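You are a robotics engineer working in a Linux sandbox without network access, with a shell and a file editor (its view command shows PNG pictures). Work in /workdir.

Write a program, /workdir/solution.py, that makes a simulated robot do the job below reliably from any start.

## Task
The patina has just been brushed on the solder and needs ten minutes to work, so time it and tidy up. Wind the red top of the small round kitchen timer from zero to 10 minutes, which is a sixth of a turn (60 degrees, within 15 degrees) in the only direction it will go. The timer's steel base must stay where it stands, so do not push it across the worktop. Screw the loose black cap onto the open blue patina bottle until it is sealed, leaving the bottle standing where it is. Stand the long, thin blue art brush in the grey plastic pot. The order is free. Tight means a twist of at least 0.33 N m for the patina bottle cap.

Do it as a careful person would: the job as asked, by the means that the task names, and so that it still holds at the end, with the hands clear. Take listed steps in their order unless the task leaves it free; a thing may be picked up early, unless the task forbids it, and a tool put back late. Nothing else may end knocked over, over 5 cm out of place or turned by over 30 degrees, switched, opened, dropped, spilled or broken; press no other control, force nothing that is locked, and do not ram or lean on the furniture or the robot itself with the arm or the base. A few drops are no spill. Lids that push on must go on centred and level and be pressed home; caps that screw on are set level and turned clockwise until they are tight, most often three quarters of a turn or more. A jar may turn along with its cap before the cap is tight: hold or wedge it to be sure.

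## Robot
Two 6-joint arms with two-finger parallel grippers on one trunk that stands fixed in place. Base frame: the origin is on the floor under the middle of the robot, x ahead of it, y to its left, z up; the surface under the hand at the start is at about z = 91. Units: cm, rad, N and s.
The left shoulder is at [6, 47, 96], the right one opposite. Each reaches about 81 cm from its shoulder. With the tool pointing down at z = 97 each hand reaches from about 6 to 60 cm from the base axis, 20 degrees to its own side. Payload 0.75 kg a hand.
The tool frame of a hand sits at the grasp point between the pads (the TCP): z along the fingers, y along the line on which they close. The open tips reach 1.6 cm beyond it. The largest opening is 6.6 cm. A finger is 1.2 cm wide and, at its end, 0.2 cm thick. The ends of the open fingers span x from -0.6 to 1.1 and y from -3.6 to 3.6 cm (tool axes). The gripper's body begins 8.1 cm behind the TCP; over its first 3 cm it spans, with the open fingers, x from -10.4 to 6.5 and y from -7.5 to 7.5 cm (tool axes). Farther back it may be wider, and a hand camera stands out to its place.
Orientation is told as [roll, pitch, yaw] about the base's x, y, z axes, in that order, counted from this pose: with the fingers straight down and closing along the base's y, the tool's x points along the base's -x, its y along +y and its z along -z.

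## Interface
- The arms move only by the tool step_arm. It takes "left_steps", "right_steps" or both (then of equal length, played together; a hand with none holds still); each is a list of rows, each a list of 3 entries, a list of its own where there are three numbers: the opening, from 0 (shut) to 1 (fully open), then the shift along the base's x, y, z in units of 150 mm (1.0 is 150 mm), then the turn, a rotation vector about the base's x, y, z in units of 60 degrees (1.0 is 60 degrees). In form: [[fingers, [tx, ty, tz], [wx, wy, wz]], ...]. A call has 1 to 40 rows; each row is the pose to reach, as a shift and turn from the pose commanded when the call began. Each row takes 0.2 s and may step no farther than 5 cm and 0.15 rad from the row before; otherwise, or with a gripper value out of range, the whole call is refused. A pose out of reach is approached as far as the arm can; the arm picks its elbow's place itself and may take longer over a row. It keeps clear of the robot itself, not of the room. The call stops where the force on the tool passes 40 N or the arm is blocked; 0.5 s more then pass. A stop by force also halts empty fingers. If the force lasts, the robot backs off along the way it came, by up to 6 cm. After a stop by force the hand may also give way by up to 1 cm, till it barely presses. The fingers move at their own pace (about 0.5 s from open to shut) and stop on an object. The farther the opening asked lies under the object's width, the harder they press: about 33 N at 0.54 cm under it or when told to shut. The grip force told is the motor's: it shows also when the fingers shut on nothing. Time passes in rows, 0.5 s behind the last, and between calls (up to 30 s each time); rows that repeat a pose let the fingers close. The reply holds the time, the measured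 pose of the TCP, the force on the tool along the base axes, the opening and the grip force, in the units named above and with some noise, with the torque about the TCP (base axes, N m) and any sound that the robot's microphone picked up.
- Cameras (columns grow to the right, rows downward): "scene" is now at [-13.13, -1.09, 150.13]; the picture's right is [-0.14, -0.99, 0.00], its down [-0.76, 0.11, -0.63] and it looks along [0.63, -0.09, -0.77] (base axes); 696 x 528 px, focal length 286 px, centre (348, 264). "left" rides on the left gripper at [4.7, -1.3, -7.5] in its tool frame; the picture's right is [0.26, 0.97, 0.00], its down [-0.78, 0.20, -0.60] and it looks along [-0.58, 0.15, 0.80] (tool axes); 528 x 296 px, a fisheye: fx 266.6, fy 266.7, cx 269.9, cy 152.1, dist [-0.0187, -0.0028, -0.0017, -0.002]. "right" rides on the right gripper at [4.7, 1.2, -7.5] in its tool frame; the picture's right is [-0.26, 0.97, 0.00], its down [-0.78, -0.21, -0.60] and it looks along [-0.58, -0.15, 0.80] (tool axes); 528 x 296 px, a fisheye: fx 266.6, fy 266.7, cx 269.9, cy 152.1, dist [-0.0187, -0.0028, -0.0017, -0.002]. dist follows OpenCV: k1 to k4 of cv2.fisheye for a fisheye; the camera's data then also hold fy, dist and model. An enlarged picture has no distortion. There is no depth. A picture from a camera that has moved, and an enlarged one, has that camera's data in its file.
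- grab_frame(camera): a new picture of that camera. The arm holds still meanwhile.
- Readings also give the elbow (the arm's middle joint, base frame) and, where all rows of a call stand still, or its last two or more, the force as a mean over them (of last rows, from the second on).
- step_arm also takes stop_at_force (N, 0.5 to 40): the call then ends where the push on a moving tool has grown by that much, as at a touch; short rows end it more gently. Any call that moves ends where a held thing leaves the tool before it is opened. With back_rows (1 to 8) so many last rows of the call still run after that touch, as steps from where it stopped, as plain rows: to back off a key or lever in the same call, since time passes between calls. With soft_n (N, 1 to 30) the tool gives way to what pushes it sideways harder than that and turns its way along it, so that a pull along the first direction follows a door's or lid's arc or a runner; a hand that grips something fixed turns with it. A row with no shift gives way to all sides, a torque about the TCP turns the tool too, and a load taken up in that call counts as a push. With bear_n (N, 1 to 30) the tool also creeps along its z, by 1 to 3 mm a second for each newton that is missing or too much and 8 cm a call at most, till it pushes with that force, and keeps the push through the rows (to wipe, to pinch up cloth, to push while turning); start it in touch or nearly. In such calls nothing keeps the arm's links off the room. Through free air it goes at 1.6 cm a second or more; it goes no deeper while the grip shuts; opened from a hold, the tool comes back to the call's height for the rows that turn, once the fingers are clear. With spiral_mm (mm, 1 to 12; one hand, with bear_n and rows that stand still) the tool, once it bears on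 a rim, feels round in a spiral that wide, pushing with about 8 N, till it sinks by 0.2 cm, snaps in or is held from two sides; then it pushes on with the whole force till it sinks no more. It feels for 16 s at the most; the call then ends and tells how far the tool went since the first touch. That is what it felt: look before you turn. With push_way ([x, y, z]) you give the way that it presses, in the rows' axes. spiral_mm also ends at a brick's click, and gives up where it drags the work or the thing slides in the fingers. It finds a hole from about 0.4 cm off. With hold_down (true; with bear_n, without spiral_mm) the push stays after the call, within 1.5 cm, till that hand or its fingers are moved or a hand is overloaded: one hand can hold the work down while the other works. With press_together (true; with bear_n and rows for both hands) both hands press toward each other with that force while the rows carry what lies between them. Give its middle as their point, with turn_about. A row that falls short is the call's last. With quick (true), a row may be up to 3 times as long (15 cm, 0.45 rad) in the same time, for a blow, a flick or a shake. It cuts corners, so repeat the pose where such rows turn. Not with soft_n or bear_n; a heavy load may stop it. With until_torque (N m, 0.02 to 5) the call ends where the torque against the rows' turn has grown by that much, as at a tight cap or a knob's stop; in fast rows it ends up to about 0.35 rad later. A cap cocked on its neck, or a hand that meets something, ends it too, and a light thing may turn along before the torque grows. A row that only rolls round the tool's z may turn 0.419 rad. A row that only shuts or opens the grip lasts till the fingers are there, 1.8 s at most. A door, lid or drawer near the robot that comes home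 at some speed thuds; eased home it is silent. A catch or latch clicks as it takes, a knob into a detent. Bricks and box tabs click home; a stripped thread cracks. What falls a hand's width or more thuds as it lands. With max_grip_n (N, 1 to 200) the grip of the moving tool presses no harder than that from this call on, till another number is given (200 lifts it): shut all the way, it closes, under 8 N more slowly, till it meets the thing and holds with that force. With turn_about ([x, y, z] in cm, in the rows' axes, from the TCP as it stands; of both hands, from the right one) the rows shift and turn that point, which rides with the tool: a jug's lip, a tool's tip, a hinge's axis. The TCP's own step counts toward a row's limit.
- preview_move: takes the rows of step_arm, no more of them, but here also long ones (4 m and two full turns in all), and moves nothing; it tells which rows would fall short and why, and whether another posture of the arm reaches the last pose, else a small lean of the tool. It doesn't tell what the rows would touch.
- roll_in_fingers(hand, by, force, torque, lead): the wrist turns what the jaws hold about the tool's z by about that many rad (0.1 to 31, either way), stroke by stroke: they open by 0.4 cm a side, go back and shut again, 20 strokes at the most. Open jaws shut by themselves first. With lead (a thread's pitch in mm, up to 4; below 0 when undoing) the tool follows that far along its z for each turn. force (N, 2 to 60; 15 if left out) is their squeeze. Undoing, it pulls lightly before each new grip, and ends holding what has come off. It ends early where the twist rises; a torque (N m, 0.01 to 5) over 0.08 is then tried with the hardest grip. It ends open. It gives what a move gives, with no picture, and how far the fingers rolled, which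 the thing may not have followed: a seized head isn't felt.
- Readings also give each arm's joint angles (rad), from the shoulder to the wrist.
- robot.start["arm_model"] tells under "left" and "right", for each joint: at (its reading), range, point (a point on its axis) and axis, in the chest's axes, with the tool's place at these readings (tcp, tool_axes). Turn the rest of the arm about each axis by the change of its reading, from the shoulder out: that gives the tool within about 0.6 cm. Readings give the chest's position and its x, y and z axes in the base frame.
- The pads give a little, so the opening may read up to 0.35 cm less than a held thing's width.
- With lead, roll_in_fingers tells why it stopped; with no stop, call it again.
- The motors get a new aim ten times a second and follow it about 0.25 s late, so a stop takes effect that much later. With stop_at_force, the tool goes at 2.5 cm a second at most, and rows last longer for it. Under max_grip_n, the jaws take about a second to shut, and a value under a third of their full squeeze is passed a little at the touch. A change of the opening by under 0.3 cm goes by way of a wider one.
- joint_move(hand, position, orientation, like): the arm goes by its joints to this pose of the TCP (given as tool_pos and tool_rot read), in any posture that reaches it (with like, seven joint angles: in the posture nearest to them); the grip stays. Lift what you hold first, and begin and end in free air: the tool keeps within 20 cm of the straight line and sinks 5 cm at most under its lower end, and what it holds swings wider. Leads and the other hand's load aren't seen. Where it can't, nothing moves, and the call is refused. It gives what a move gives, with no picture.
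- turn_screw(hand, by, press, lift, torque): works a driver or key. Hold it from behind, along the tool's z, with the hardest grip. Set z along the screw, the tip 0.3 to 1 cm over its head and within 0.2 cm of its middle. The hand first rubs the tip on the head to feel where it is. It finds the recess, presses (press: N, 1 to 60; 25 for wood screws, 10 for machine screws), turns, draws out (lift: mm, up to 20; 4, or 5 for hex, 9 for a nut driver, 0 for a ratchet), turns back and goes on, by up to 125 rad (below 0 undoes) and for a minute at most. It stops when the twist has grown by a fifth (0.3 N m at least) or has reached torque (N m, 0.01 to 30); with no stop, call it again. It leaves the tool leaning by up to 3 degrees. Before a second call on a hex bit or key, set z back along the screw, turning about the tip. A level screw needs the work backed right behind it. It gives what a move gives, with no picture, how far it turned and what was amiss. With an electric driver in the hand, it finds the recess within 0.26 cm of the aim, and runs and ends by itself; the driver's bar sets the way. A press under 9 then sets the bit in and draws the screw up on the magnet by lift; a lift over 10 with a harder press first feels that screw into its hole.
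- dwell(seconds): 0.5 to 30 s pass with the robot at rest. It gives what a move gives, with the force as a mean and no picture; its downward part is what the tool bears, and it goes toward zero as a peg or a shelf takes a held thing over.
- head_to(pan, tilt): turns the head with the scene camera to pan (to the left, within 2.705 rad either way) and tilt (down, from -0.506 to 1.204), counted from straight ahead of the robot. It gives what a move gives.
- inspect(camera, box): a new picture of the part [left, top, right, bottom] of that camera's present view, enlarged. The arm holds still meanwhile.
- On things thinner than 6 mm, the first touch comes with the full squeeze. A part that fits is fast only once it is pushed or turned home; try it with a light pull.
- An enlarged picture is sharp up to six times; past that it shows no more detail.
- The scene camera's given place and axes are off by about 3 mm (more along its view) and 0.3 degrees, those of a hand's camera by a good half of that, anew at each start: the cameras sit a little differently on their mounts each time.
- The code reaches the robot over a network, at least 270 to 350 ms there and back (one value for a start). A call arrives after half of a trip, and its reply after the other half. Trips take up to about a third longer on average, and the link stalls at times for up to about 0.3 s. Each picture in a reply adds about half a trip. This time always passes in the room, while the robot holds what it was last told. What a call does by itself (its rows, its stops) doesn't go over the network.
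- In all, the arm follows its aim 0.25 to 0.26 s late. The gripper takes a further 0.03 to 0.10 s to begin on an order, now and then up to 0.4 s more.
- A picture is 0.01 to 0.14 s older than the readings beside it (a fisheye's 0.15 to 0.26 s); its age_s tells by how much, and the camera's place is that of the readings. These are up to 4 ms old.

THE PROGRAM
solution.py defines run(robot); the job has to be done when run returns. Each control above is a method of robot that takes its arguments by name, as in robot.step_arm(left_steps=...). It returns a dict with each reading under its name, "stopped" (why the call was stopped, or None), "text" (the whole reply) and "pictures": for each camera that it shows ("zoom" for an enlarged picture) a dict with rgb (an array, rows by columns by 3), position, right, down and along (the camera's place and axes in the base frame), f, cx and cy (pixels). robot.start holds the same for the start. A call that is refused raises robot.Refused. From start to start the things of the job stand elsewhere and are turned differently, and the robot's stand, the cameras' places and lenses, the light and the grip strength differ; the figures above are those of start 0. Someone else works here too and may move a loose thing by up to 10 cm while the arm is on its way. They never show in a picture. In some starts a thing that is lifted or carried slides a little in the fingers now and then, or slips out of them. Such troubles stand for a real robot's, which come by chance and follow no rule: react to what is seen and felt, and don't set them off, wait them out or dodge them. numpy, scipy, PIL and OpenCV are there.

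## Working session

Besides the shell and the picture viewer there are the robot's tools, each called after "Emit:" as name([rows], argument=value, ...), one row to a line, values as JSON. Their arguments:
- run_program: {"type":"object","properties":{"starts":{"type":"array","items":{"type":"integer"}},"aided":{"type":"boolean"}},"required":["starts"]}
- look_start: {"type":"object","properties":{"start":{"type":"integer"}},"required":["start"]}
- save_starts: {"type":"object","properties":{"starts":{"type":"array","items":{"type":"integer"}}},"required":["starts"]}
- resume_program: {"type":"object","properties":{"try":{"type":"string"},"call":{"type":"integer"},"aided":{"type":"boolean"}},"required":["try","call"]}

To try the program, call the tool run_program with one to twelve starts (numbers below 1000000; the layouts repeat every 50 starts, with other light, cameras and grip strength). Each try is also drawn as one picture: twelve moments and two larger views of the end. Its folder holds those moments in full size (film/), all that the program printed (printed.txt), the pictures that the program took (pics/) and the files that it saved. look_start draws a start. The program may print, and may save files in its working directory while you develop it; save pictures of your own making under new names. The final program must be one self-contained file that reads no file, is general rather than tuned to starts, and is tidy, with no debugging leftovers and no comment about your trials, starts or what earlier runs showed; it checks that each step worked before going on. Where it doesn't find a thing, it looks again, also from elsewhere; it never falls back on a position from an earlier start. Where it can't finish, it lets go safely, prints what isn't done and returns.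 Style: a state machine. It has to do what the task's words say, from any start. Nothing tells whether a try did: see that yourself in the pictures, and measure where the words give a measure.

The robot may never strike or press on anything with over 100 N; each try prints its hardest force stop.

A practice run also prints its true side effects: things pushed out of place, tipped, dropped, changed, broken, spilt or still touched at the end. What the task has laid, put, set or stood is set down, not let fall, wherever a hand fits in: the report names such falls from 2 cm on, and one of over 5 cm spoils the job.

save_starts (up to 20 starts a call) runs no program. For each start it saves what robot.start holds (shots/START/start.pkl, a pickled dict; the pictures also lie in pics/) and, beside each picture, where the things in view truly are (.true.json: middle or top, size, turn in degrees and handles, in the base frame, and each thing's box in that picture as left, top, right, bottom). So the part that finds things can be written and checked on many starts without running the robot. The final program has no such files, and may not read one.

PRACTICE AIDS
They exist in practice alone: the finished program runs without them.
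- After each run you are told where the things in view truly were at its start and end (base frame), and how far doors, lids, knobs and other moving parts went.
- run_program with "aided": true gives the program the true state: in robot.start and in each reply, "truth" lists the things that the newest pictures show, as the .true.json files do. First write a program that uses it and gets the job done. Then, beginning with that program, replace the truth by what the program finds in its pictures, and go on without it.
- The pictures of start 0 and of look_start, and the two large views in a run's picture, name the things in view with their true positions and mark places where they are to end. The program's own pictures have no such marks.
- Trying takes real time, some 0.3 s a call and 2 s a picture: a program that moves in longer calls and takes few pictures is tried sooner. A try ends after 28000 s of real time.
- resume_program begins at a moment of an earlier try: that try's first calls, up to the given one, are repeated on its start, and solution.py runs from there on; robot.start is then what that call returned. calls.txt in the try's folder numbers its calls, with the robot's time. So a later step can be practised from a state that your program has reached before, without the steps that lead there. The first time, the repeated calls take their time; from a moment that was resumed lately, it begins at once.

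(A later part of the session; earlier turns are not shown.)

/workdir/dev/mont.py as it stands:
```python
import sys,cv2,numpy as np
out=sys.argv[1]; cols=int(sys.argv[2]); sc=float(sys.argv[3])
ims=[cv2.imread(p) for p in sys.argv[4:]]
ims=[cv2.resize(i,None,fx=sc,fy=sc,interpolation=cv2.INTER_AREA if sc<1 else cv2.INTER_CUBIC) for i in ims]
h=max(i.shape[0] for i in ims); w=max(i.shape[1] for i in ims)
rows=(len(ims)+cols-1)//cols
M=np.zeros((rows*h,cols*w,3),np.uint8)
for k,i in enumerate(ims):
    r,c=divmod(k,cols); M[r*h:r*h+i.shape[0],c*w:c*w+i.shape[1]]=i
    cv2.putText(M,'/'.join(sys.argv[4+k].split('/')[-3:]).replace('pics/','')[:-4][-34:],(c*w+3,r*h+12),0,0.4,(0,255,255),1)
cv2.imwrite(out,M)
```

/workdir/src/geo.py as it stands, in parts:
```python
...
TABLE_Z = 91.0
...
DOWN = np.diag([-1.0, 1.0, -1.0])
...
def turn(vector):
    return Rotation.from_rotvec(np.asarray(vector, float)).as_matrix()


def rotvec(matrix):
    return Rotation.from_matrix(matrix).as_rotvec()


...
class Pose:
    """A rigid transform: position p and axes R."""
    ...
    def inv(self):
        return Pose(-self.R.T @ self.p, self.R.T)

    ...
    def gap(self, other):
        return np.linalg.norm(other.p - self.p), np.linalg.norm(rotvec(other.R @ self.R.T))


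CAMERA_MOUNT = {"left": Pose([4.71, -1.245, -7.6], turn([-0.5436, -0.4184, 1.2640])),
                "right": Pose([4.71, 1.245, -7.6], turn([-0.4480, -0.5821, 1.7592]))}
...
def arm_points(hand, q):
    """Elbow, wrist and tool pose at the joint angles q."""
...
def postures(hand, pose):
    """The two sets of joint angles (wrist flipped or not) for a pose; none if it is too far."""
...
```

Emit:
run_program(starts=[0,50], aided=true)

```text
start 0: the program ran to its end; ended at 89 s after 86 calls; force stops 0; side effects: none; picture: runs/005_start0/film.png
truly, at the start (base frame, cm): timer dial middle [36.9, 5.0, 95.8], turned to 0.0 degrees (shut 0.0, open 355.0); patina bottle middle [50.2, -22.7, 98.4], turned -128.0 degrees; patina brush middle [68.0, 33.5, 91.5], turned -2.0 degrees; brush pot top [44.2, 29.3, 91.4], turned -25.0 degrees; kitchen timer middle [36.9, 5.0, 92.7], turned 146.0 degrees; brush pot middle [44.2, 29.3, 96.0], turned -25.0 degrees; patina bottle cap middle [42.0, -30.0, 91.8], turned -90.0 degrees; heart suncatcher middle [59.3, 12.0, 91.2], turned -82.0 degrees; leaf suncatcher middle [61.9, 23.4, 91.2], turned -96.0 degrees; supply unit drawer middle [51.4, 8.0, 78.8], slid to 0.0 (shut 0.0, open 47.5)
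truly, at the end (base frame, cm): timer dial middle [36.9, 5.0, 95.8], turned to 0.0 degrees (shut 0.0, open 355.0); patina bottle middle [50.2, -22.7, 98.4], turned -128.0 degrees; patina brush middle [68.0, 33.5, 91.5], turned -2.0 degrees; brush pot top [44.2, 29.3, 91.4], turned -25.0 degrees; kitchen timer middle [36.9, 5.0, 92.7], turned 146.0 degrees; brush pot middle [44.2, 29.3, 96.0], turned -25.0 degrees; heart suncatcher middle [59.3, 12.0, 91.2], turned -82.0 degrees; supply unit drawer middle [51.4, 8.0, 78.8], slid to 0.0 (shut 0.0, open 47.5); leaf suncatcher middle [61.9, 23.4, 91.2], turned -96.0 degrees; star suncatcher middle [74.7, 12.3, 91.2], turned -76.0 degrees; patina bottle cap middle [42.0, -30.0, 91.8], turned -90.0 degrees; flower suncatcher middle [77.1, 24.8, 91.2], turned -110.0 degrees
truly, parts that move: timer dial turns from 0 (shut) to 355 (open) degrees: 0 at the start, 0 to 0 on the way, 0 at the end; supply unit drawer slides from 0 (shut) to 475 (open) mm: 0 at the start, 0 to 0 on the way, 0 at the end; grinder switch turns from -7 (shut) to 7 (open) degrees: -7 at the start, -7 to -7 on the way, -7 at the end; towel unit drawer slides from 0 (shut) to 475 (open) mm: 0 at the start, 0 to 0 on the way, 0 at the end; top tool unit drawer slides from 0 (shut) to 475 (open) mm: 0 at the start, 0 to 0 on the way, 0 at the end; light box power button slides from 0 (shut) to 2 (open) mm: -0 at the start, -0 to -0 on the way, -0 at the end; spray trigger turns from 0 (shut) to 20 (open) degrees: -0 at the start, -0 to -0 on the way, -0 at the end
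.21, -0.17, -0.01] None fk [0.05 0.  ] ik 0.002
right 27.9 goal [ 40. -34. 114.] err [0.15 0.2  0.29] [ 0.23 -0.   -0.69] F [-14.1, -4.6, -11.1] [0.05, -0.4, -0.07] None fk [0.06 0.  ] ik 0.001
right 30.9 goal [ 50.  -22.7 112. ] err [-1.03 -1.6  -0.02] [-0.    0.17  0.46] F [-10.3, -6.3, -4.9] [0.29, -0.35, 0.11] None fk [0.04 0.  ] ik 0.03
right 33.1 goal [ 37.   5. 112.] err [ 11.06 -27.36   0.15] [  0.22  -0.36 -26.47] F [-0.3, -0.1, 3.2] [-0.18, 0.43, 0.07] None fk [0.02 0.  ] ik 0.022
right 35.9 goal [ 37.   5. 102.] err [  6.68 -17.25   6.2 ] [ -0.18  -0.01 -16.44] F [-3.2, -3.4, 1.2] [-0.13, 0.05, 0.02] None fk [0.07 0.  ] ik 0.023
right 38.0 goal [ 37.   5. 112.] err [  6.57 -17.07  -3.87] [ -0.18  -0.01 -16.44] F [-2.5, -2.5, 2.3] [-0.24, 0.17, -0.03] None fk [0.03 0.  ] ik 0.03
right 42.8 goal [ 25. -55. 120.] err [ 0.41  0.05 -0.28] [1.03 0.8  0.28] F [3.4, -0.4, -6.2] [-0.08, -0.45, 0.01] None fk [0.02 0.  ] ik 0.003
left 46.6 goal [ 45.  33. 115.] err [-0.05 -0.02 -0.17] [ 0.    0.4  -0.11] F [-18.5, 7.5, -14.9] [-0.17, -0.18, -0.09] None fk [0.04 0.  ] ik 0.002
left 49.9 goal [ 64.  33. 102.] err [-0.4  -0.33 -0.12] [ 0.28  0.8  -0.2 ] F [-28.2, 8.5, -9.9] [-0.05, 0.33, 0.0] None fk [0.05 0.  ] ik 0.007
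left 52.2 goal [64. 33. 96.] err [ 0.36  0.04 -2.5 ] [ 0.5   1.78 -0.08] F [32.7, -9.3, 2.6] [-0.04, 0.26, -0.03] None fk [0.02 0.  ] ik 0.003
left 55.9 goal [ 50.  33. 115.] err [ 0.95 -0.07  0.62] [ 0.27 -0.57 -0.03] F [1.0, 0.2, -7.8] [-0.17, -0.22, -0.11] None fk [0.03 0.  ] ik 0.001
left 59.0 goal [ 37.   5. 115.] err [ 5.37 11.42  2.29] [ -1.06 -10.43   0.19] F [-8.9, 10.1, -13.1] [-1.51, -1.8, -0.34] None fk [0.04 0.  ] ik 0.007
left 62.2 goal [ 37.   5. 102.] err [-0.4   0.44  0.29] [0.44 0.22 0.63] F [2.4, -3.6, 6.8] [0.36, 0.08, 0.02] None fk [0.07 0.  ] ik 0.005
64.4 [-0.02 -0.08 -0.5 ] [-14.0, 19.0, -9.1]
65.4 [ 0.15 -0.06 -0.07] [-17.5, 23.0, -10.2]
66.5 [0.16 0.04 0.08] [-17.6, 23.5, -11.0]
67.6 [ 0.27  0.   -0.06] [-17.6, 22.5, -11.1]
68.6 [ 0.05  0.01 -0.03] [6.4, -8.8, 7.7]
69.7 [ 0.07  0.18 -0.52] [9.3, -14.7, 7.0]
70.7 [ 0.01  0.17 -0.69] [15.1, -20.5, 8.0]
71.8 [ 0.01  0.14 -0.5 ] [18.6, -25.4, 8.1]
72.8 [-0.02  0.1   0.03] [-1.3, -0.6, -6.5]
73.9 [-0.01  0.08  0.18] [-2.6, 3.3, -8.8]
74.9 [ 0.02 -0.03  0.62] [-2.8, 2.9, -7.1]
76.0 [-0.04  0.03  0.29] [-7.1, 7.5, -9.1]
77.8 [ 37.26   6.02 101.21] [-3.9, 5.9, -7.2]
79.7 [ 37.29   6.03 101.29] [-2.5, 3.8, -6.1]
81.5 [ 37.29   6.03 101.34] [-2.0, 2.1, -4.9]
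3.31 0.1
0.0 25.8

start 50: the program crashed; ended at 37 s after 38 calls; force stops 0; side effects: none; picture: runs/005_start50/film.png
truly, at the start (base frame, cm): timer dial middle [36.9, 5.0, 95.8], turned to 0.0 degrees (shut 0.0, open 355.0); patina bottle middle [50.2, -22.7, 98.4], turned -128.0 degrees; patina brush middle [68.0, 33.5, 91.5], turned -2.0 degrees; brush pot top [44.2, 29.3, 91.4], turned -25.0 degrees; kitchen timer middle [36.9, 5.0, 92.7], turned 147.0 degrees; brush pot middle [44.2, 29.3, 96.0], turned -25.0 degrees; patina bottle cap middle [42.0, -30.0, 91.8], turned -90.0 degrees; heart suncatcher middle [59.3, 12.0, 91.2], turned -82.0 degrees; leaf suncatcher middle [61.9, 23.5, 91.2], turned -96.0 degrees
truly, at the end (base frame, cm): timer dial middle [36.9, 5.0, 95.8], turned to 0.0 degrees (shut 0.0, open 355.0); patina bottle middle [50.2, -22.7, 98.4], turned -128.0 degrees; patina brush middle [68.0, 33.5, 91.5], turned -2.0 degrees; brush pot top [44.2, 29.3, 91.4], turned -25.0 degrees; kitchen timer middle [36.9, 5.0, 92.7], turned 147.0 degrees; patina bottle cap middle [42.0, -30.0, 91.8], turned -90.0 degrees; heart suncatcher middle [59.3, 12.0, 91.2], turned -82.0 degrees; supply unit drawer middle [51.4, 8.0, 78.8], slid to 0.0 (shut 0.0, open 47.5); stained paper towel middle [68.5, -30.5, 91.1], its own corners [[54.3, -19.5, 91.0], [54.9, -42.2, 91.1], [82.7, -41.5, 91.2], [82.1, -18.8, 91.1]], 100% lying open; towel unit drawer middle [51.4, -32.0, 78.8], slid to 0.0 (shut 0.0, open 47.5); brush pot middle [44.2, 29.3, 96.0], turned -25.0 degrees; star suncatcher middle [74.7, 12.3, 91.2], turned -76.0 degrees; grinder switch middle [55.9, 69.4, 95.7], turned to -7.0 degrees (shut -7.0, open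 7.0); leaf suncatcher middle [61.9, 23.5, 91.2], turned -96.0 degrees
truly, parts that move: timer dial turns from 0 (shut) to 355 (open) degrees: 0 at the start, 0 to 0 on the way, 0 at the end; grinder switch turns from -7 (shut) to 7 (open) degrees: -7 at the start, -7 to -7 on the way, -7 at the end; towel unit drawer slides from 0 (shut) to 475 (open) mm: 0 at the start, 0 to 0 on the way, 0 at the end; supply unit drawer slides from 0 (shut) to 475 (open) mm: 0 at the start, 0 to 0 on the way, 0 at the end
 goal [ 25. -55. 120.] err [-0.18  0.03  0.49] [ 0.92 -0.4   0.  ] F [-6.5, 3.5, -12.4] [-0.21, -0.38, -0.08] None fk [0.01 0.  ] ik 0.001
right 9.7 goal [ 40. -34. 115.] err [-0.36 -0.55 -0.14] [ 0.17  0.69 -0.12] F [-12.5, -4.8, -8.5] [-0.09, 0.46, 0.1] None fk [0.05 0.  ] ik 0.002
right 12.2 goal [ 40. -34. 104.] err [ 0.47  0.38 -0.62] [-0.69  1.37  0.07] F [15.8, 4.1, 3.4] [-0.01, 0.4, 0.04] None fk [0.05 0.  ] ik 0.003
right 14.2 goal [ 40. -34. 104.] err [ 0.02  0.13 -0.19] [-0.23 -0.11  0.11] F [15.1, 7.5, 5.7] [-0.28, 0.38, -0.01] None fk [0.02 0.  ] ik 0.001
right 16.2 goal [ 40. -34. 104.] err [ 0.03 -0.03 -0.14] [-0.23 -0.23 -0.  ] F [14.5, 5.9, 3.2] [-0.17, 0.05, -0.01] None fk [0.06 0.  ] ik 0.002
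right 19.3 goal [ 40. -34. 104.] err [-0.1  -0.16  0.29] [ 1.57  0.71 -0.22] F [-4.9, -1.0, -7.9] [0.03, -0.48, -0.07] None fk [0.03 0.  ] ik 0.001
right 23.7 goal [ 40. -34. 104.] err [-0.12 -0.12  0.64] [-1.17  0.05  0.45] F [-12.4, -6.3, -6.6] [0.26, -0.41, 0.03] None fk [0.07 0.  ] ik 0.002
right 26.9 goal [ 40. -34. 114.] err [-0.06  0.07 -0.13] [ 0.11 -0.11 -0.29] F [-14.0, -4.4, -10.6] [0.05, -0.43, -0.06] None fk [0.03 0.  ] ik 0.003
right 29.7 goal [ 50.  -22.7 112. ] err [-1.   -1.73 -0.04] [-0.11  0.23 -0.17] F [-14.1, -7.8, -8.1] [0.15, -0.46, -0.03] None fk [0.07 0.  ] ik 0.002
right 31.9 goal [ 37.   5. 112.] err [ 11.39 -28.11   0.04] [ -0.03   0.11 -27.62] F [-7.6, -3.9, -2.4] [0.3, -0.34, 0.02] None fk [0.06 0.  ] ik 0.006
right 34.7 goal [ 37.   5. 102.] err [  6.26 -16.26   5.71] [ -0.07  -0.15 -15.36] F [-1.5, -2.0, 3.8] [-0.1, 0.02, -0.02] None fk [0.06 0.  ] ik 0.037
Traceback (most recent call last):
  File "solution.py", line 38, in run
    b.go({h:Pose(P,tool_axes(yaw,tilt))}); look(h)
    ~~~~^^^^^^^^^^^^^^^^^^^^^^^^^^^^^^^^^
  File "solution.py", line 19, in go
    print(h,s.s['t'],'goal',g.p,'err',c.p-g.p,np.degrees(rotvec(c.R@g.R.T)),'F',s.s[h+'_ft_force'],s.s[h+'_moment'],s.s['stopped'],'fk',np.array(arm_points(h,q)[2].gap(c)),'ik',np.abs(postures(h,c)[0]-q).max().round(3))
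                                                                                                                                                                                        ~~~~~~~~~~~~~^^^
IndexError: list index out of range
```

```bash
cd /workdir; cat > dev/layouts.py <<'E'
import json,numpy as np
def layout(s):
    T={}
    for c in ('scene','left','right'):
        d=json.load(open(f'/workdir/shots/{s%50}/pics/000_{c}.true.json'))
        for t in d['things']:
            if 'centre' in t: T[t['name']]=t
    return T
if __name__=='__main__':
  for s in range(40):
    T=layout(s); P={n:np.array(T[n]['centre'][:2]) for n in T}
    L=lambda n:np.linalg.norm(P[n]-[6,47]); R=lambda n:np.linalg.norm(P[n]-[6,-47]); D=lambda a,b:np.linalg.norm(P[a]-P[b])
    t,b,c,u,p='kitchen timer','patina bottle','patina bottle cap','patina brush','brush pot'
    print('%2d tim L%3.0f R%3.0f | bot L%3.0f R%3.0f | bru L%3.0f pot L%3.0f | t-b %2.0f t-p %2.0f b-c %4.1f b-p %2.0f'%(s,L(t),R(t),L(b),R(b),L(u),L(p),D(t,b),D(t,p),D(b,c),D(b,p)))
E
python3 dev/layouts.py
cat > dev/exp2.py <<'E'
import sys,pickle
sys.path.insert(0,'/workdir/src')
from geo import *
np.set_printoptions(precision=1,suppress=True,linewidth=200)
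def run(robot):
    h='right'; s=robot.start; LOG=[]
    pose=lambda s:Pose(s[h+'_tool_pos'],Rotation.from_euler('xyz',s[h+'_tool_rot']).as_matrix()@DOWN)
    cmd=pose(s)
    def go(g,tag,rep=0):
        nonlocal cmd,s
        d,a=cmd.gap(g); n=max(1,int(np.ceil(d/3.5)),int(np.ceil(a/.13)))
        d=g.p-cmd.p; w=rotvec(g.R@cmd.R.T)
        rows=[[1,(d*(i+1)/n/15).tolist(),(w*(i+1)/n/(np.pi/3)).tolist()] for i in range(n)]
        s=robot.step_arm(right_steps=rows+rows[-1:]*rep); cmd=g; log(tag)
    def log(tag):
        q=np.delete(s[h+'_joint angles'],2); qc=postures(h,cmd)[0]
        LOG.append((tag,s['t'],qc,q,cmd.p,pose(s).p,s[h+'_ft_force'],s[h+'_moment']))
    for P in ([40,-30,118],[48,-25,113]):
        go(Pose(P,DOWN),'go')
        for i in range(4): s=robot.dwell(seconds=1); log('dwell')
        q0=postures(h,cmd)[0]
        for js in ([0,1,5],[2,3],[4]):
            for k in [1,2,3,4,5,6,7,8,7,6,5,4,3,2,1,0]:
                q=q0.copy(); q[js]+=0.004*k
                go(arm_points(h,q)[2],'j')
            for i in range(2): s=robot.dwell(seconds=2); log('dwell')
    pickle.dump(LOG,open('log.pkl','wb'))
E
cp dev/exp2.py solution.py
```

```text
 0 tim L 52 R 60 | bot L 83 R 50 | bru L 63 pot L 42 | t-b 31 t-p 25 b-c 11.0 b-p 52
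 1 tim L 59 R 61 | bot L 67 R 40 | bru L 51 pot L 31 | t-b 21 t-p 34 b-c 11.8 b-p 50
 2 tim L 57 R 65 | bot L 65 R 53 | bru L 58 pot L 41 | t-b 13 t-p 18 b-c 18.2 b-p 29
 3 tim L 67 R 60 | bot L 77 R 33 | bru L 63 pot L 40 | t-b 27 t-p 43 b-c 10.5 b-p 65
 4 tim L 41 R 64 | bot L 80 R 45 | bru L 57 pot L 37 | t-b 39 t-p 19 b-c  7.8 b-p 52
 5 tim L 46 R 57 | bot L 69 R 59 | bru L 58 pot L 44 | t-b 25 t-p 21 b-c 22.1 b-p 29
 6 tim L 48 R 75 | bot L 66 R 44 | bru L 58 pot L 37 | t-b 32 t-p 16 b-c 12.2 b-p 31
 7 tim L 54 R 64 | bot L 71 R 37 | bru L 57 pot L 26 | t-b 28 t-p 36 b-c  6.7 b-p 61
 8 tim L 61 R 62 | bot L 61 R 45 | bru L 58 pot L 49 | t-b 18 t-p 13 b-c 17.2 b-p 25
 9 tim L 48 R 61 | bot L 60 R 48 | bru L 61 pot L 42 | t-b 14 t-p 17 b-c 20.8 b-p 30
10 tim L 66 R 59 | bot L 68 R 44 | bru L 58 pot L 27 | t-b 15 t-p 42 b-c 10.8 b-p 47
11 tim L 54 R 66 | bot L 73 R 46 | bru L 63 pot L 34 | t-b 24 t-p 26 b-c  8.5 b-p 50
12 tim L 64 R 41 | bot L 80 R 27 | bru L 60 pot L 32 | t-b 18 t-p 38 b-c 10.2 b-p 55
13 tim L 51 R 53 | bot L 65 R 56 | bru L 58 pot L 51 | t-b 18 t-p 19 b-c 20.1 b-p 19
14 tim L 62 R 49 | bot L 75 R 33 | bru L 63 pot L 45 | t-b 18 t-p 42 b-c 13.1 b-p 60
15 tim L 44 R 62 | bot L 69 R 58 | bru L 58 pot L 38 | t-b 25 t-p 20 b-c 21.4 b-p 36
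16 tim L 57 R 64 | bot L 66 R 40 | bru L 58 pot L 33 | t-b 24 t-p 37 b-c 12.9 b-p 56
17 tim L 56 R 47 | bot L 73 R 35 | bru L 60 pot L 31 | t-b 18 t-p 39 b-c  7.3 b-p 56
18 tim L 62 R 56 | bot L 73 R 44 | bru L 58 pot L 48 | t-b 14 t-p 16 b-c  7.4 b-p 29
19 tim L 57 R 57 | bot L 74 R 34 | bru L 58 pot L 30 | t-b 24 t-p 28 b-c  6.6 b-p 49
20 tim L 66 R 59 | bot L 82 R 41 | bru L 60 pot L 45 | t-b 22 t-p 24 b-c  9.8 b-p 37
21 tim L 70 R 59 | bot L 70 R 35 | bru L 60 pot L 54 | t-b 25 t-p 17 b-c 17.5 b-p 30
22 tim L 54 R 60 | bot L 59 R 53 | bru L 58 pot L 33 | t-b  7 t-p 33 b-c 21.2 b-p 40
23 tim L 60 R 72 | bot L 70 R 48 | bru L 48 pot L 39 | t-b 24 t-p 21 b-c  7.4 b-p 35
24 tim L 58 R 72 | bot L 61 R 53 | bru L 57 pot L 31 | t-b 19 t-p 27 b-c 14.8 b-p 32
25 tim L 56 R 64 | bot L 68 R 50 | bru L 57 pot L 37 | t-b 17 t-p 35 b-c  9.9 b-p 51
26 tim L 72 R 45 | bot L 91 R 41 | bru L 60 pot L 42 | t-b 19 t-p 34 b-c  8.5 b-p 53
27 tim L 52 R 69 | bot L 71 R 34 | bru L 58 pot L 34 | t-b 36 t-p 18 b-c 10.0 b-p 43
28 tim L 60 R 57 | bot L 65 R 45 | bru L 59 pot L 44 | t-b 12 t-p 21 b-c 18.7 b-p 32
29 tim L 48 R 59 | bot L 68 R 54 | bru L 58 pot L 35 | t-b 20 t-p 20 b-c 17.4 b-p 37
30 tim L 51 R 68 | bot L 81 R 44 | bru L 58 pot L 31 | t-b 36 t-p 20 b-c  6.7 b-p 53
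31 tim L 54 R 49 | bot L 71 R 40 | bru L 58 pot L 49 | t-b 17 t-p 24 b-c  7.1 b-p 35
32 tim L 56 R 65 | bot L 74 R 34 | bru L 63 pot L 35 | t-b 31 t-p 23 b-c 12.2 b-p 49
33 tim L 54 R 52 | bot L 72 R 48 | bru L 58 pot L 39 | t-b 18 t-p 25 b-c 10.7 b-p 39
34 tim L 76 R 63 | bot L 89 R 27 | bru L 66 pot L 41 | t-b 38 t-p 36 b-c 10.6 b-p 60
35 tim L 64 R 53 | bot L 81 R 45 | bru L 59 pot L 35 | t-b 18 t-p 33 b-c  9.8 b-p 51
36 tim L 60 R 45 | bot L 73 R 38 | bru L 60 pot L 47 | t-b 13 t-p 29 b-c 14.7 b-p 39
37 tim L 38 R 67 | bot L 59 R 46 | bru L 58 pot L 31 | t-b 24 t-p 22 b-c 19.2 b-p 45
38 tim L 56 R 62 | bot L 71 R 41 | bru L 58 pot L 39 | t-b 22 t-p 28 b-c  7.5 b-p 49
39 tim L 48 R 64 | bot L 65 R 45 | bru L 58 pot L 30 | t-b 21 t-p 28 b-c 13.8 b-p 49
```

Emit:
run_program(starts=[1], aided=true)

```text
start 1: the program ran to its end; ended at 156 s after 118 calls; force stops 0; side effects: none; picture: runs/006_start1/film.png
truly, at the start (base frame, cm): timer dial middle [43.3, 1.8, 95.8], turned to 0.0 degrees (shut 0.0, open 355.0); patina bottle middle [30.4, -15.2, 98.4], turned 90.0 degrees; patina brush middle [56.1, 40.3, 91.5], turned 178.0 degrees; brush pot top [33.9, 34.5, 91.4], turned 90.0 degrees; kitchen timer middle [43.3, 1.8, 92.7], turned -168.0 degrees; brush pot middle [33.9, 34.5, 96.0], turned 90.0 degrees; patina bottle cap middle [37.0, -25.0, 91.8], turned -90.0 degrees; heart suncatcher middle [54.3, 17.0, 91.2], turned -82.0 degrees; leaf suncatcher middle [56.9, 28.4, 91.2], turned -96.0 degrees; supply unit drawer middle [46.4, 13.0, 78.8], slid to 0.0 (shut 0.0, open 47.5)
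truly, at the end (base frame, cm): timer dial middle [43.3, 1.8, 95.8], turned to 0.0 degrees (shut 0.0, open 355.0); patina bottle middle [30.4, -15.2, 98.4], turned 90.0 degrees; patina brush middle [56.1, 40.3, 91.5], turned 178.0 degrees; brush pot top [33.9, 34.5, 91.4], turned 90.0 degrees; kitchen timer middle [43.3, 1.8, 92.7], turned -168.0 degrees; patina bottle cap middle [37.0, -25.0, 91.8], turned -90.0 degrees; stained paper towel middle [63.5, -25.5, 91.1], its own corners [[49.3, -14.5, 91.0], [49.9, -37.2, 91.1], [77.7, -36.5, 91.2], [77.1, -13.8, 91.1]], 100% lying open; brush pot middle [33.9, 34.5, 96.0], turned 90.0 degrees; towel unit drawer middle [46.4, -27.0, 78.8], slid to 0.0 (shut 0.0, open 47.5); heart suncatcher middle [54.3, 17.0, 91.2], turned -82.0 degrees; leaf suncatcher middle [56.9, 28.4, 91.2], turned -96.0 degrees; supply unit drawer middle [46.4, 13.0, 78.8], slid to 0.0 (shut 0.0, open 47.5); polish bottle cap middle [88.0, -17.0, 105.3], turned -85.0 degrees; bluebird suncatcher middle [66.3, -58.2, 92.3], turned -88.0 degrees; polish bottle middle [88.0, -17.0, 98.4], turned -85.0 degrees; shop towel middle [86.1, -36.4, 91.9], its own corners [[79.1, -28.6, 91.6], [79.6, -44.8, 92.2], [93.4, -42.7, 93.7], [93.0, -29.0, 92.5]], 82% lying open
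truly, parts that move: timer dial turns from 0 (shut) to 355 (open) degrees: 0 at the start, 0 to 0 on the way, 0 at the end; supply unit drawer slides from 0 (shut) to 475 (open) mm: 0 at the start, 0 to 0 on the way, 0 at the end; towel unit drawer slides from 0 (shut) to 475 (open) mm: 0 at the start, 0 to 0 on the way, 0 at the end
```

```bash
cd /workdir; python3 - <<'E'
import pickle,numpy as np,glob
np.set_printoptions(precision=0,suppress=True,linewidth=200)
L=pickle.load(open(sorted(glob.glob('runs/*/log.pkl'))[-1],'rb'))
for tag,t,qc,q,pc,p,F,M in L[:62]:
    if tag=='go': q0=qc
    f=lambda v:' '.join('%3d'%round(x) for x in v)
    print('%-5s %5.1f'%(tag,t),'|',f((qc-q0)*1000),'|',f((q-qc)*1000),'|',f((p-pc)*10),'|',f(F))
E
```

```text
go      2.3 |   0   0   0   0   0   0 |  -7  21 -12  14  10   0 |   3   1  -5 |  -6  -2 -14
dwell   4.1 |   0   0   0   0   0   0 | -10  21 -14  14  10  -3 |   4   0  -4 |  -2   0  -8
dwell   6.0 |   0   0   0   0   0   0 | -10  21 -15  14  10  -3 |   4   0  -3 |  -2   0  -6
dwell   7.8 |   0   0   0   0   0   0 | -12  19 -15  14  12  -3 |   3   0  -3 |   1   1  -4
dwell   9.6 |   0   0   0   0   0   0 | -12  19 -17  14  12  -3 |   3   0  -3 |   1   2  -3
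j      10.7 |   4   4   0   0   0   4 | -16  15 -17  14  12  -7 |   3  -2  -1 |   6   2   3
j      11.7 |   8   8   0   0   0   8 | -15  11 -12  14   7  -6 |   3  -2  -1 |  15   7  15
j      12.8 |  12  12   0   0   0  12 | -19   7 -10  16   5  -8 |   3  -3   0 |  -2  -3  -5
j      13.8 |  16  16   0   0   0  16 | -16   3 -10  16   5  -7 |   2  -3   2 |  -7  -4  -8
j      14.9 |  20  20   0   0   0  20 | -11  -1 -10  14   8  -2 |   0  -2   4 | -10  -6 -12
j      15.9 |  24  24   0   0   0  24 | -15  -5 -12  14  10  -6 |  -1  -4   5 |  -6  -5  -4
j      17.1 |  28  28   0   0   0  28 | -14  -9 -12  14   7  -5 |  -1  -4   6 |  -2  -2   2
j      18.2 |  32  32   0   0   0  32 | -14  -6 -12  14   8  -6 |   0  -4   5 |  -7  -4  -5
j      19.2 |  28  28   0   0   0  28 | -10  -2 -12  14  12  -2 |  -1  -2   4 | -18  -9 -18
j      20.4 |  24  24   0   0   0  24 |  -8   2 -12  14  12   1 |   0  -1   2 | -14  -6 -13
j      21.4 |  20  20   0   0   0  20 |  -9   8 -14  14   7   1 |   1   0   1 |  11   6  11
j      22.5 |  16  16   0   0   0  16 |  -7  10 -12  14   7   3 |   2   1  -1 |  -6  -1  -7
j      23.7 |  12  12   0   0   0  12 |  -8  14 -14  14  10   2 |   2   1  -2 |  11   6  12
j      24.8 |   8   8   0   0   0   8 |  -8  18 -14  14  12   3 |   2   1  -4 |  -5  -1 -10
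j      25.8 |   4   4   0   0   0   4 |  -7  22 -14  12  12  -7 |   3   1  -5 |   9   5   4
j      27.1 |   0   0   0   0   0   0 | -10  24 -12  14   5  -5 |   5   1  -6 |   9   4   3
dwell  30.0 |   0   0   0   0   0   0 | -10  22 -12  14   7  -5 |   5   0  -5 |   6   2   0
dwell  32.8 |   0   0   0   0   0   0 | -10  22 -14  12   7  -5 |   4   0  -5 |   6   4   0
j      33.9 |   0   0   4   4   0   0 | -12  21 -18  13   7  -5 |   5   0  -3 |  10   6   6
j      34.9 |   0   0   8   8   0   0 | -14  21 -16  13   7  -5 |   5  -1  -4 |  18   8  13
j      36.0 |   0   0  12  12   0   0 | -12  21 -13   9   5  -3 |   5  -1  -4 |  20   9  16
j      37.0 |   0   0  16  16   0   0 | -12  21 -16  14   5  -5 |   5   0  -4 |  17   9  13
j      38.1 |   0   0  20  20   0   0 | -12  21 -13  10   5  -5 |   5  -1  -4 |  19   8  14
j      39.1 |   0   0  24  24   0   0 | -12  19 -13  14   5  -5 |   4   0  -4 |  18   9  15
j      40.2 |   0   0  28  28   0   0 | -12  19 -14  10   5  -5 |   5  -1  -4 |  18   8  14
j      41.4 |   0   0  32  32   0   0 | -12  19  -9  13   3  -3 |   4  -1  -5 |   8   4   2
j      42.4 |   0   0  28  28   0   0 | -12  19  -5  16   7  -3 |   3   0  -5 |   5   3   2
j      43.5 |   0   0  24  24   0   0 | -12  17  -1  18   5  -3 |   4   0  -6 |  13   6   8
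j      44.6 |   0   0  20  20   0   0 | -12  17   3  20   3  -3 |   3   1  -7 |  -4  -2 -10
j      45.7 |   0   0  16  16   0   0 | -12  17   5  22   3  -5 |   3   1  -8 |  -3  -2 -10
j      46.7 |   0   0  12  12   0   0 | -12  17   2  21   5  -5 |   2   0  -7 |  -4  -2 -12
j      47.8 |   0   0   8   8   0   0 | -12  15   4  22   5  -5 |   2   0  -7 |   6   2   0
j      48.8 |   0   0   4   4   0   0 | -12  15  -5  13   8  -5 |   3  -1  -5 |  -8  -4 -13
j      49.8 |   0   0   0   0   0   0 | -12  15  -7  17  12  -5 |   2  -1  -4 |  -8  -4 -12
dwell  52.7 |   0   0   0   0   0   0 | -12  15 -10  16  12  -5 |   2  -1  -3 |   2   0  -2
dwell  55.5 |   0   0   0   0   0   0 | -12  14 -10  16  12  -5 |   2  -1  -2 |   2   1  -1
j      56.6 |   0   0   0   0   4   0 | -12  14 -10  16   8  -5 |   3  -1  -3 |  13   7  11
j      57.7 |   0   0   0   0   8   0 | -12  14 -10  16   4  -5 |   3   0  -3 |   3   2  -1
j      58.7 |   0   0   0   0  12   0 | -12  14 -10  16   0  -5 |   4   0  -2 |   3   2  -2
j      59.8 |   0   0   0   0  16   0 | -12  14 -10  17   4  -5 |   3   0  -2 |  -2   1  -6
j      60.8 |   0   0   0   0  20   0 | -14  14 -10  17   0  -5 |   4   0  -2 |   4   3   1
j      61.9 |   0   0   0   0  24   0 | -14  12 -12  14   5  -3 |   3  -1  -2 |  -1   0  -5
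j      62.9 |   0   0   0   0  28   0 | -14  12 -12  12   1  -3 |   4  -1  -2 |  14   6  10
j      64.0 |   0   0   0   0  32   0 | -14  12 -10  14   2  -3 |   3  -1  -2 |   2   1  -3
j      65.0 |   0   0   0   0  28   0 | -14  12 -12  14   8  -3 |   2  -1  -1 |   1  -1  -3
j      66.0 |   0   0   0   0  24   0 | -14  12 -12  14  12  -3 |   2  -2  -1 |   1   1  -3
j      67.1 |   0   0   0   0  20   0 | -14  12 -12  14  11  -3 |   2  -2  -1 |   5   2   3
j      68.1 |   0   0   0   0  16   0 | -14  12 -12  14  13  -5 |   2  -2  -1 |   7   4   6
j      69.2 |   0   0   0   0  12   0 | -14  12 -12  12   8  -5 |   2  -2  -1 |  10   3  10
j      70.3 |   0   0   0   0   8   0 | -12  10 -12  12  12  -5 |   1  -2  -1 |  -1  -1  -5
j      71.4 |   0   0   0   0   4   0 | -12  10 -12  12  13  -5 |   2  -2  -1 |   7   2   6
j      72.5 |   0   0   0   0   0   0 | -12  10 -12  12  15  -3 |   1  -2  -1 |  -4  -3  -6
dwell  75.3 |   0   0   0   0   0   0 | -10  10 -14  12  15  -3 |   1  -2  -1 |  -2  -2  -4
dwell  78.1 |   0   0   0   0   0   0 | -10  10 -14  12  15  -3 |   1  -1   0 |  -2  -1  -2
go     79.8 |   0   0   0   0   0   0 | -12  -4  -5  14   8  -1 |  -1  -3   3 | -22 -13 -15
dwell  81.6 |   0   0   0   0   0   0 | -10   5 -21  14  12  -1 |   0  -3   3 | -20 -11 -16
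dwell  83.5 |   0   0   0   0   0   0 | -10   5 -22  14  13  -1 |   0  -2   3 | -18  -9 -13
```

```bash
cd /workdir; cat > src/cam.py <<'E'
from geo import *  # DEV

# ---------------------------------------------------------------- cameras


class View:
    """A picture with the model of its camera (pinhole or fisheye)."""

    def __init__(self, picture):
        self.rgb = np.ascontiguousarray(picture["rgb"], dtype=np.uint8)
        axes = np.column_stack([picture["right"], picture["down"], picture["along"]])
        self.pose = Pose(picture["position"], turn(rotvec(axes)))
        self.focal = np.array([picture["f"], picture.get("fy", picture["f"])], float)
        self.centre = np.array([picture["cx"], picture["cy"]], float) - 0.5
        self.dist = picture["dist"] if picture.get("model") == "fisheye" else None
        self.size = np.array(self.rgb.shape[1::-1])

    def bend(self, theta):
        return theta * (1 + sum(k * theta ** (2 * i + 2) for i, k in enumerate(self.dist)))

    def project(self, points):
        local = (np.asarray(points, float) - self.pose.p) @ self.pose.R
        if self.dist is None:
            return local[..., :2] / np.maximum(local[..., 2:], 1e-3) * self.focal + self.centre
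        radius = np.linalg.norm(local[..., :2], axis=-1, keepdims=True) + 1e-9
        theta = np.minimum(np.arctan2(radius, local[..., 2:]), 1.45)
        return local[..., :2] / radius * self.bend(theta) * self.focal + self.centre

    def rays(self, pixels):
        """Unit directions, in the base frame, through the pixels."""
        flat = (np.asarray(pixels, float) - self.centre) / self.focal
        if self.dist is not None:
            radius = np.linalg.norm(flat, axis=-1, keepdims=True) + 1e-9
            table = np.linspace(0, 1.4, 1400)
            flat = flat / radius * np.tan(np.interp(radius, self.bend(table), table))
        local = np.concatenate([flat, np.ones_like(flat[..., :1])], axis=-1)
        return local / np.linalg.norm(local, axis=-1, keepdims=True) @ self.pose.R.T

    def on_plane(self, pixels, height=0.0):
        """Where the pixels' rays meet the level that lies this high over the worktop."""
        rays = self.rays(pixels)
        return self.pose.p + rays * (TABLE_Z + height - self.pose.p[2]) / np.minimum(rays[..., 2:], -1e-3)

    def shows(self, pixels, border=2):
        return np.all((pixels >= border) & (pixels < self.size - 1 - border), axis=-1)


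def sample(image, pixels):
    pixels = np.asarray(pixels, np.float32)
    return cv2.remap(image, pixels[..., 0], pixels[..., 1], cv2.INTER_LINEAR,
                     borderMode=cv2.BORDER_REPLICATE)


def speckle(gray):
    """The grain of a picture, free of its lighting."""
    gray = np.log(gray + 20.0)
    return cv2.GaussianBlur(gray, (0, 0), 0.9) - cv2.GaussianBlur(gray, (0, 0), 4.0)


class WorktopMap:
    """The worktop's speckle as the head sees it, from which a hand camera gets its true pose."""

    CELL = 0.1
    LOW = np.array([10.0, -65.0])
    SHAPE = (850, 1350)
    HALF_PATCH = 11

    def __init__(self):
        self.grain = np.zeros(self.SHAPE, np.float32)

    def points(self, cells):
        xy = self.LOW + np.asarray(cells, float) * self.CELL
        return np.concatenate([xy, np.full_like(xy[..., :1], TABLE_Z)], axis=-1)

    def flatten(self, view, low, high):
        """The view's grain laid out on the map's cells from low to high, and where it is valid."""
        cells = np.stack(np.mgrid[low[0]:high[0], low[1]:high[1]], axis=-1)
        pixels = view.project(self.points(cells))
        gray = cv2.cvtColor(view.rgb, cv2.COLOR_RGB2GRAY).astype(np.float32)
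        flat = sample(cv2.GaussianBlur(gray, (0, 0), 0.6), pixels)
        return speckle(flat), view.shows(pixels) & (cv2.blur(flat, (9, 9)) > 30)

    def add(self, view):
        grain, valid = self.flatten(view, (0, 0), self.SHAPE)
        valid = cv2.erode(valid.astype(np.uint8), np.ones((7, 7), np.uint8)) > 0
        self.grain[valid] = grain[valid]

    def matches(self, view, search):
        """Pairs of a ray in the camera's own frame and the worktop point seen along it."""
        half, pad = self.HALF_PATCH, self.HALF_PATCH + search
        height = view.pose.p[2] - TABLE_Z
        span = min(14.0 + 1.0 * height, 42.0)
        middle = (view.pose.p[:2] - self.LOW) / self.CELL
        low = np.maximum(middle - span / self.CELL, search).astype(int)
        high = np.minimum(middle + span / self.CELL, np.array(self.SHAPE) - search - 1).astype(int)
        if np.any(high - low < 4 * half):
            return np.zeros((0, 3)), np.zeros((0, 3))
        grain, valid = self.flatten(view, low, high)
        valid = cv2.erode(valid.astype(np.uint8), np.ones((2 * half + 1,) * 2, np.uint8), borderValue=0)
        stride = max(6, int(np.sqrt(valid.sum() / 350)))
        seen, true = [], []
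        for i, j in np.argwhere(valid[::stride, ::stride]) * stride:
            row, column = low + (i, j)
            score = cv2.matchTemplate(self.grain[row - pad:row + pad + 1, column - pad:column + pad + 1],
                                      grain[i - half:i + half + 1, j - half:j + half + 1],
                                      cv2.TM_CCOEFF_NORMED)
            a, b = np.unravel_index(np.argmax(score), score.shape)
            if score[a, b] > 0.55 and 0 < a < 2 * search and 0 < b < 2 * search:
                seen.append((row, column))
                true.append((row + a - search + peak_offset(*score[a - 1:a + 2, b]),
                             column + b - search + peak_offset(*score[a, b - 1:b + 2])))
        if not seen:
            return np.zeros((0, 3)), np.zeros((0, 3))
        rays = view.pose.inv()(self.points(seen))
        return rays / np.linalg.norm(rays, axis=1, keepdims=True), self.points(true)

    def locate(self, view):
        """Corrects the view's pose; tells whether enough of the worktop was recognised."""
        guess = view.pose
        height = guess.p[2] - TABLE_Z
        for search, tolerance in ((int(25 + 1.6 * height), 0.25), (6, 0.1)):
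            rays, points = self.matches(view, search)
            agree = None
            if len(rays) >= 14:
                agree = cv2.findHomography(rays[:, :2] / rays[:, 2:], points[:, :2], cv2.RANSAC,
                                           tolerance, maxIters=5000)[1]
            if agree is None or agree.sum() < 14:
                view.pose = guess
                return False
            keep = agree.ravel() > 0
            view.pose, scatter = fit_camera(view.pose, rays[keep], points[keep])
            self.info = (len(rays), int(keep.sum()), round(scatter, 4))  # DEV
        shift, angle = guess.gap(view.pose)
        if scatter > 0.004 or shift > 4.0 or angle > 0.25:
            view.pose = guess
            return False
        return True


def peak_offset(before, peak, after):
    return 0.5 * (after - before) / np.maximum(2 * peak - before - after, 1e-6)


def fit_camera(guess, rays, points):
    def posed(x):
        return Pose(guess.p + x[:3], turn(x[3:]) @ guess.R)

    def misfit(x):
        local = posed(x).inv()(points)
        return (local / np.linalg.norm(local, axis=1, keepdims=True) - rays).ravel()

    fit = least_squares(misfit, np.zeros(6), loss="soft_l1", f_scale=0.001, x_scale=[1, 1, 1, .05, .05, .05])
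    return posed(fit.x), float(np.sqrt(np.mean(fit.fun ** 2) * 3))

E
cat > dev/t_loc.py <<'E'
import sys,pickle,time
sys.path.insert(0,'/workdir/src')
from cam import *
np.set_printoptions(precision=2,suppress=True,linewidth=200,floatmode='fixed',sign=' ')
D=pickle.load(open(sys.argv[1],'rb'))
M=WorktopMap(); t=time.time()
for p in D['map']: M.add(View(p))
print(time.time()-t)
cv2.imwrite('/workdir/pics/map.png',np.clip(128+M.grain*300,0,255))
for h,s,f,z in D['hand']:
    out=''
    for p in (f,z):
        v=View(p); rd=v.pose@CAMERA_MOUNT[h].inv(); t=time.time(); ok=M.locate(v); tr=v.pose@CAMERA_MOUNT[h].inv()
        out+=f' | {int(ok)} {tr.p-rd.p} {np.degrees(rotvec(tr.R@rd.R.T))} {M.info} {time.time()-t:.1f}'
    print(h[0],rd.p.round().astype(int),out)
E
python3 dev/t_loc.py runs/005_start0/data.pkl; ls runs/005_start0/pics | grep png | tr '\n' ' '
```

```text
0.492358922958374
r [ 40 -34 115]  | 1 [ 0.21 -0.53  0.16] [-1.63  0.30  1.99] (194, 179, 0.0011) 0.3 | 1 [ 0.25 -0.52  0.12] [-1.68  0.32  1.86] (229, 219, 0.0011) 0.3
r [ 40 -34 103]  | 1 [ 0.35 -0.56  0.12] [-1.63  0.41  2.41] (250, 242, 0.0013) 0.3 | 1 [ 0.36 -0.55  0.06] [-1.70  0.42  2.29] (301, 296, 0.0011) 0.2
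r [ 40 -34 104]  | 1 [ 0.37 -0.57  0.10] [-1.67  0.38  2.41] (254, 248, 0.0014) 0.3 | 1 [ 0.39 -0.56  0.05] [-1.76  0.38  2.28] (303, 301, 0.0011) 0.2
r [ 40 -34 104]  | 1 [ 0.36 -0.56  0.10] [-1.71  0.42  2.39] (255, 250, 0.0014) 0.3 | 1 [ 0.36 -0.55  0.05] [-1.79  0.40  2.26] (300, 299, 0.0011) 0.2
r [ 40 -34 104]  | 1 [ 0.31 -0.52  0.16] [-1.61  0.47  2.40] (219, 196, 0.0009) 0.3 | 1 [ 0.32 -0.55  0.13] [-1.57  0.52  2.40] (232, 216, 0.0009) 0.2
r [ 40 -34 105]  | 1 [ 0.39 -0.64  0.12] [-1.77  0.51  2.30] (175, 156, 0.001) 0.3 | 1 [ 0.35 -0.67  0.09] [-1.70  0.44  2.32] (302, 266, 0.0007) 0.2
r [ 40 -34 114]  | 1 [ 0.28 -0.51  0.16] [-1.71  0.29  2.01] (217, 201, 0.0011) 0.3 | 1 [ 0.28 -0.53  0.10] [-1.70  0.29  1.88] (224, 216, 0.001) 0.2
r [ 49 -24 112]  | 1 [ 0.12 -0.49 -0.01] [-1.57  0.08  1.65] (173, 151, 0.001) 0.3 | 1 [ 0.11 -0.52 -0.05] [-1.56  0.07  1.62] (160, 155, 0.0011) 0.3
r [ 48 -22 112]  | 1 [ 0.10 -0.55 -0.06] [-1.56  0.15  1.64] (175, 163, 0.0011) 0.3 | 1 [ 0.10 -0.53 -0.08] [-1.60  0.07  1.59] (163, 160, 0.0011) 0.3
r [ 44 -12 108]  | 1 [ 0.21 -0.60 -0.05] [-1.52 -0.09  1.69] (262, 248, 0.0009) 0.3 | 1 [ 0.21 -0.59 -0.07] [-1.61 -0.06  1.61] (265, 257, 0.0006) 0.2
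r [ 44 -12 108]  | 1 [ 0.23 -0.62  0.01] [-1.50 -0.09  1.69] (260, 249, 0.0009) 0.3 | 1 [ 0.23 -0.60 -0.02] [-1.60 -0.08  1.60] (301, 291, 0.0006) 0.3
r [ 25 -55 120]  | 1 [ 0.16 -0.11  0.47] [-1.33  1.43  1.77] (188, 173, 0.0007) 0.3 | 1 [ 0.02 -0.10  0.32] [-1.33  1.32  1.56] (149, 141, 0.0005) 0.2
l [  45   33  115]  | 1 [ 0.31 -0.02 -0.19] [ 3.49  0.09  1.11] (163, 141, 0.0008) 0.3 | 1 [ 0.34 -0.06 -0.21] [ 3.48  0.14  1.12] (206, 165, 0.0007) 0.3
l [  64   33  102]  | 1 [ 0.37 -0.31 -0.27] [ 3.38  0.38  0.73] (174, 126, 0.0012) 0.2 | 1 [ 0.40 -0.31 -0.23] [ 3.31  0.51  0.71] (319, 253, 0.0015) 0.2
l [ 64  33  94]  | 1 [ 0.47 -0.36 -0.29] [ 3.55  0.45 -0.23] (254, 198, 0.0024) 0.2 | 1 [ 0.45 -0.37 -0.25] [ 3.43  0.48 -0.31] (376, 352, 0.0024) 0.2
l [  51   33  116]  | 1 [ 0.41 -0.04 -0.31] [ 3.18  0.01  1.10] (149, 105, 0.0008) 0.3 | 1 [ 0.46 -0.07 -0.34] [ 3.19  0.13  1.14] (184, 126, 0.0008) 0.3
l [  43   16  117]  | 1 [ 0.09  0.10 -1.42] [ 4.08  0.84  2.23] (258, 218, 0.0007) 0.3 | 1 [ 0.05  0.20 -0.65] [ 2.47 -0.68  2.24] (324, 265, 0.0008) 0.3
l [  37    5  102]  | 1 [ 0.71  0.12 -0.23] [ 3.27 -1.92  0.38] (283, 268, 0.0009) 0.2 | 1 [ 0.69  0.09 -0.25] [ 3.35 -1.91  0.40] (303, 293, 0.0006) 0.2
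l [  37    6  101]  | 1 [ 0.65  0.12 -0.24] [ 3.27 -1.87  0.32] (264, 258, 0.001) 0.2 | 1 [ 0.64  0.07 -0.26] [ 3.38 -1.87  0.36] (298, 297, 0.0006) 0.2
r [ 25 -55 120]  | 1 [ 0.19 -0.20  0.49] [-1.25  1.51  1.76] (145, 138, 0.0006) 0.2 | 1 [ 0.15 -0.12  0.47] [-1.37  1.54  1.66] (103, 97, 0.0004) 0.2
l [  37    6  102]  | 1 [ 0.68  0.09 -0.25] [ 3.36 -1.77  0.34] (242, 233, 0.001) 0.2 | 1 [ 0.66  0.07 -0.27] [ 3.41 -1.81  0.37] (187, 185, 0.0006) 0.2
r [ 25 -55 120]  | 1 [ 0.12 -0.18  0.48] [-1.26  1.40  1.73] (167, 154, 0.0006) 0.2 | 1 [ 0.15 -0.18  0.45] [-1.28  1.54  1.68] (131, 130, 0.0004) 0.2
000_left.png 000_right.png 000_scene.png 003_scene.png 004_zoom.png 005_zoom.png 006_zoom.png 007_zoom.png 009_right.png 011_zoom.png 013_right.png 014_zoom.png 016_right.png 017_zoom.png 020_right.png 021_zoom.png 023_right.png 024_zoom.png 027_right.png 028_zoom.png 031_right.png 032_zoom.png 034_right.png 035_zoom.png 038_right.png 039_zoom.png 041_right.png 042_zoom.png 044_right.png 046_zoom.png 048_right.png 049_zoom.png 052_left.png 053_zoom.png 056_left.png 057_zoom.png 059_left.png 060_zoom.png 063_left.png 064_zoom.png 066_left.png 067_zoom.png 070_left.png 071_zoom.png 091_left.png 093_zoom.png 094_right.png 095_zoom.png 097_left.png 098_zoom.png 099_right.png 100_zoom.png [ WARN:0@0.890] global loadsave.cpp:1063 imwrite_ Unsupported depth image for selected encoder is fallbacked to CV_8U.
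```

```bash
cd /workdir; P=runs/005_start0/pics; python3 dev/mont.py pics/m1.png 3 1.15 $P/{016_right,038_right,056_left,059_left,070_left,091_left,097_left,094_right,099_right}.png
```

```text
(no output)
```

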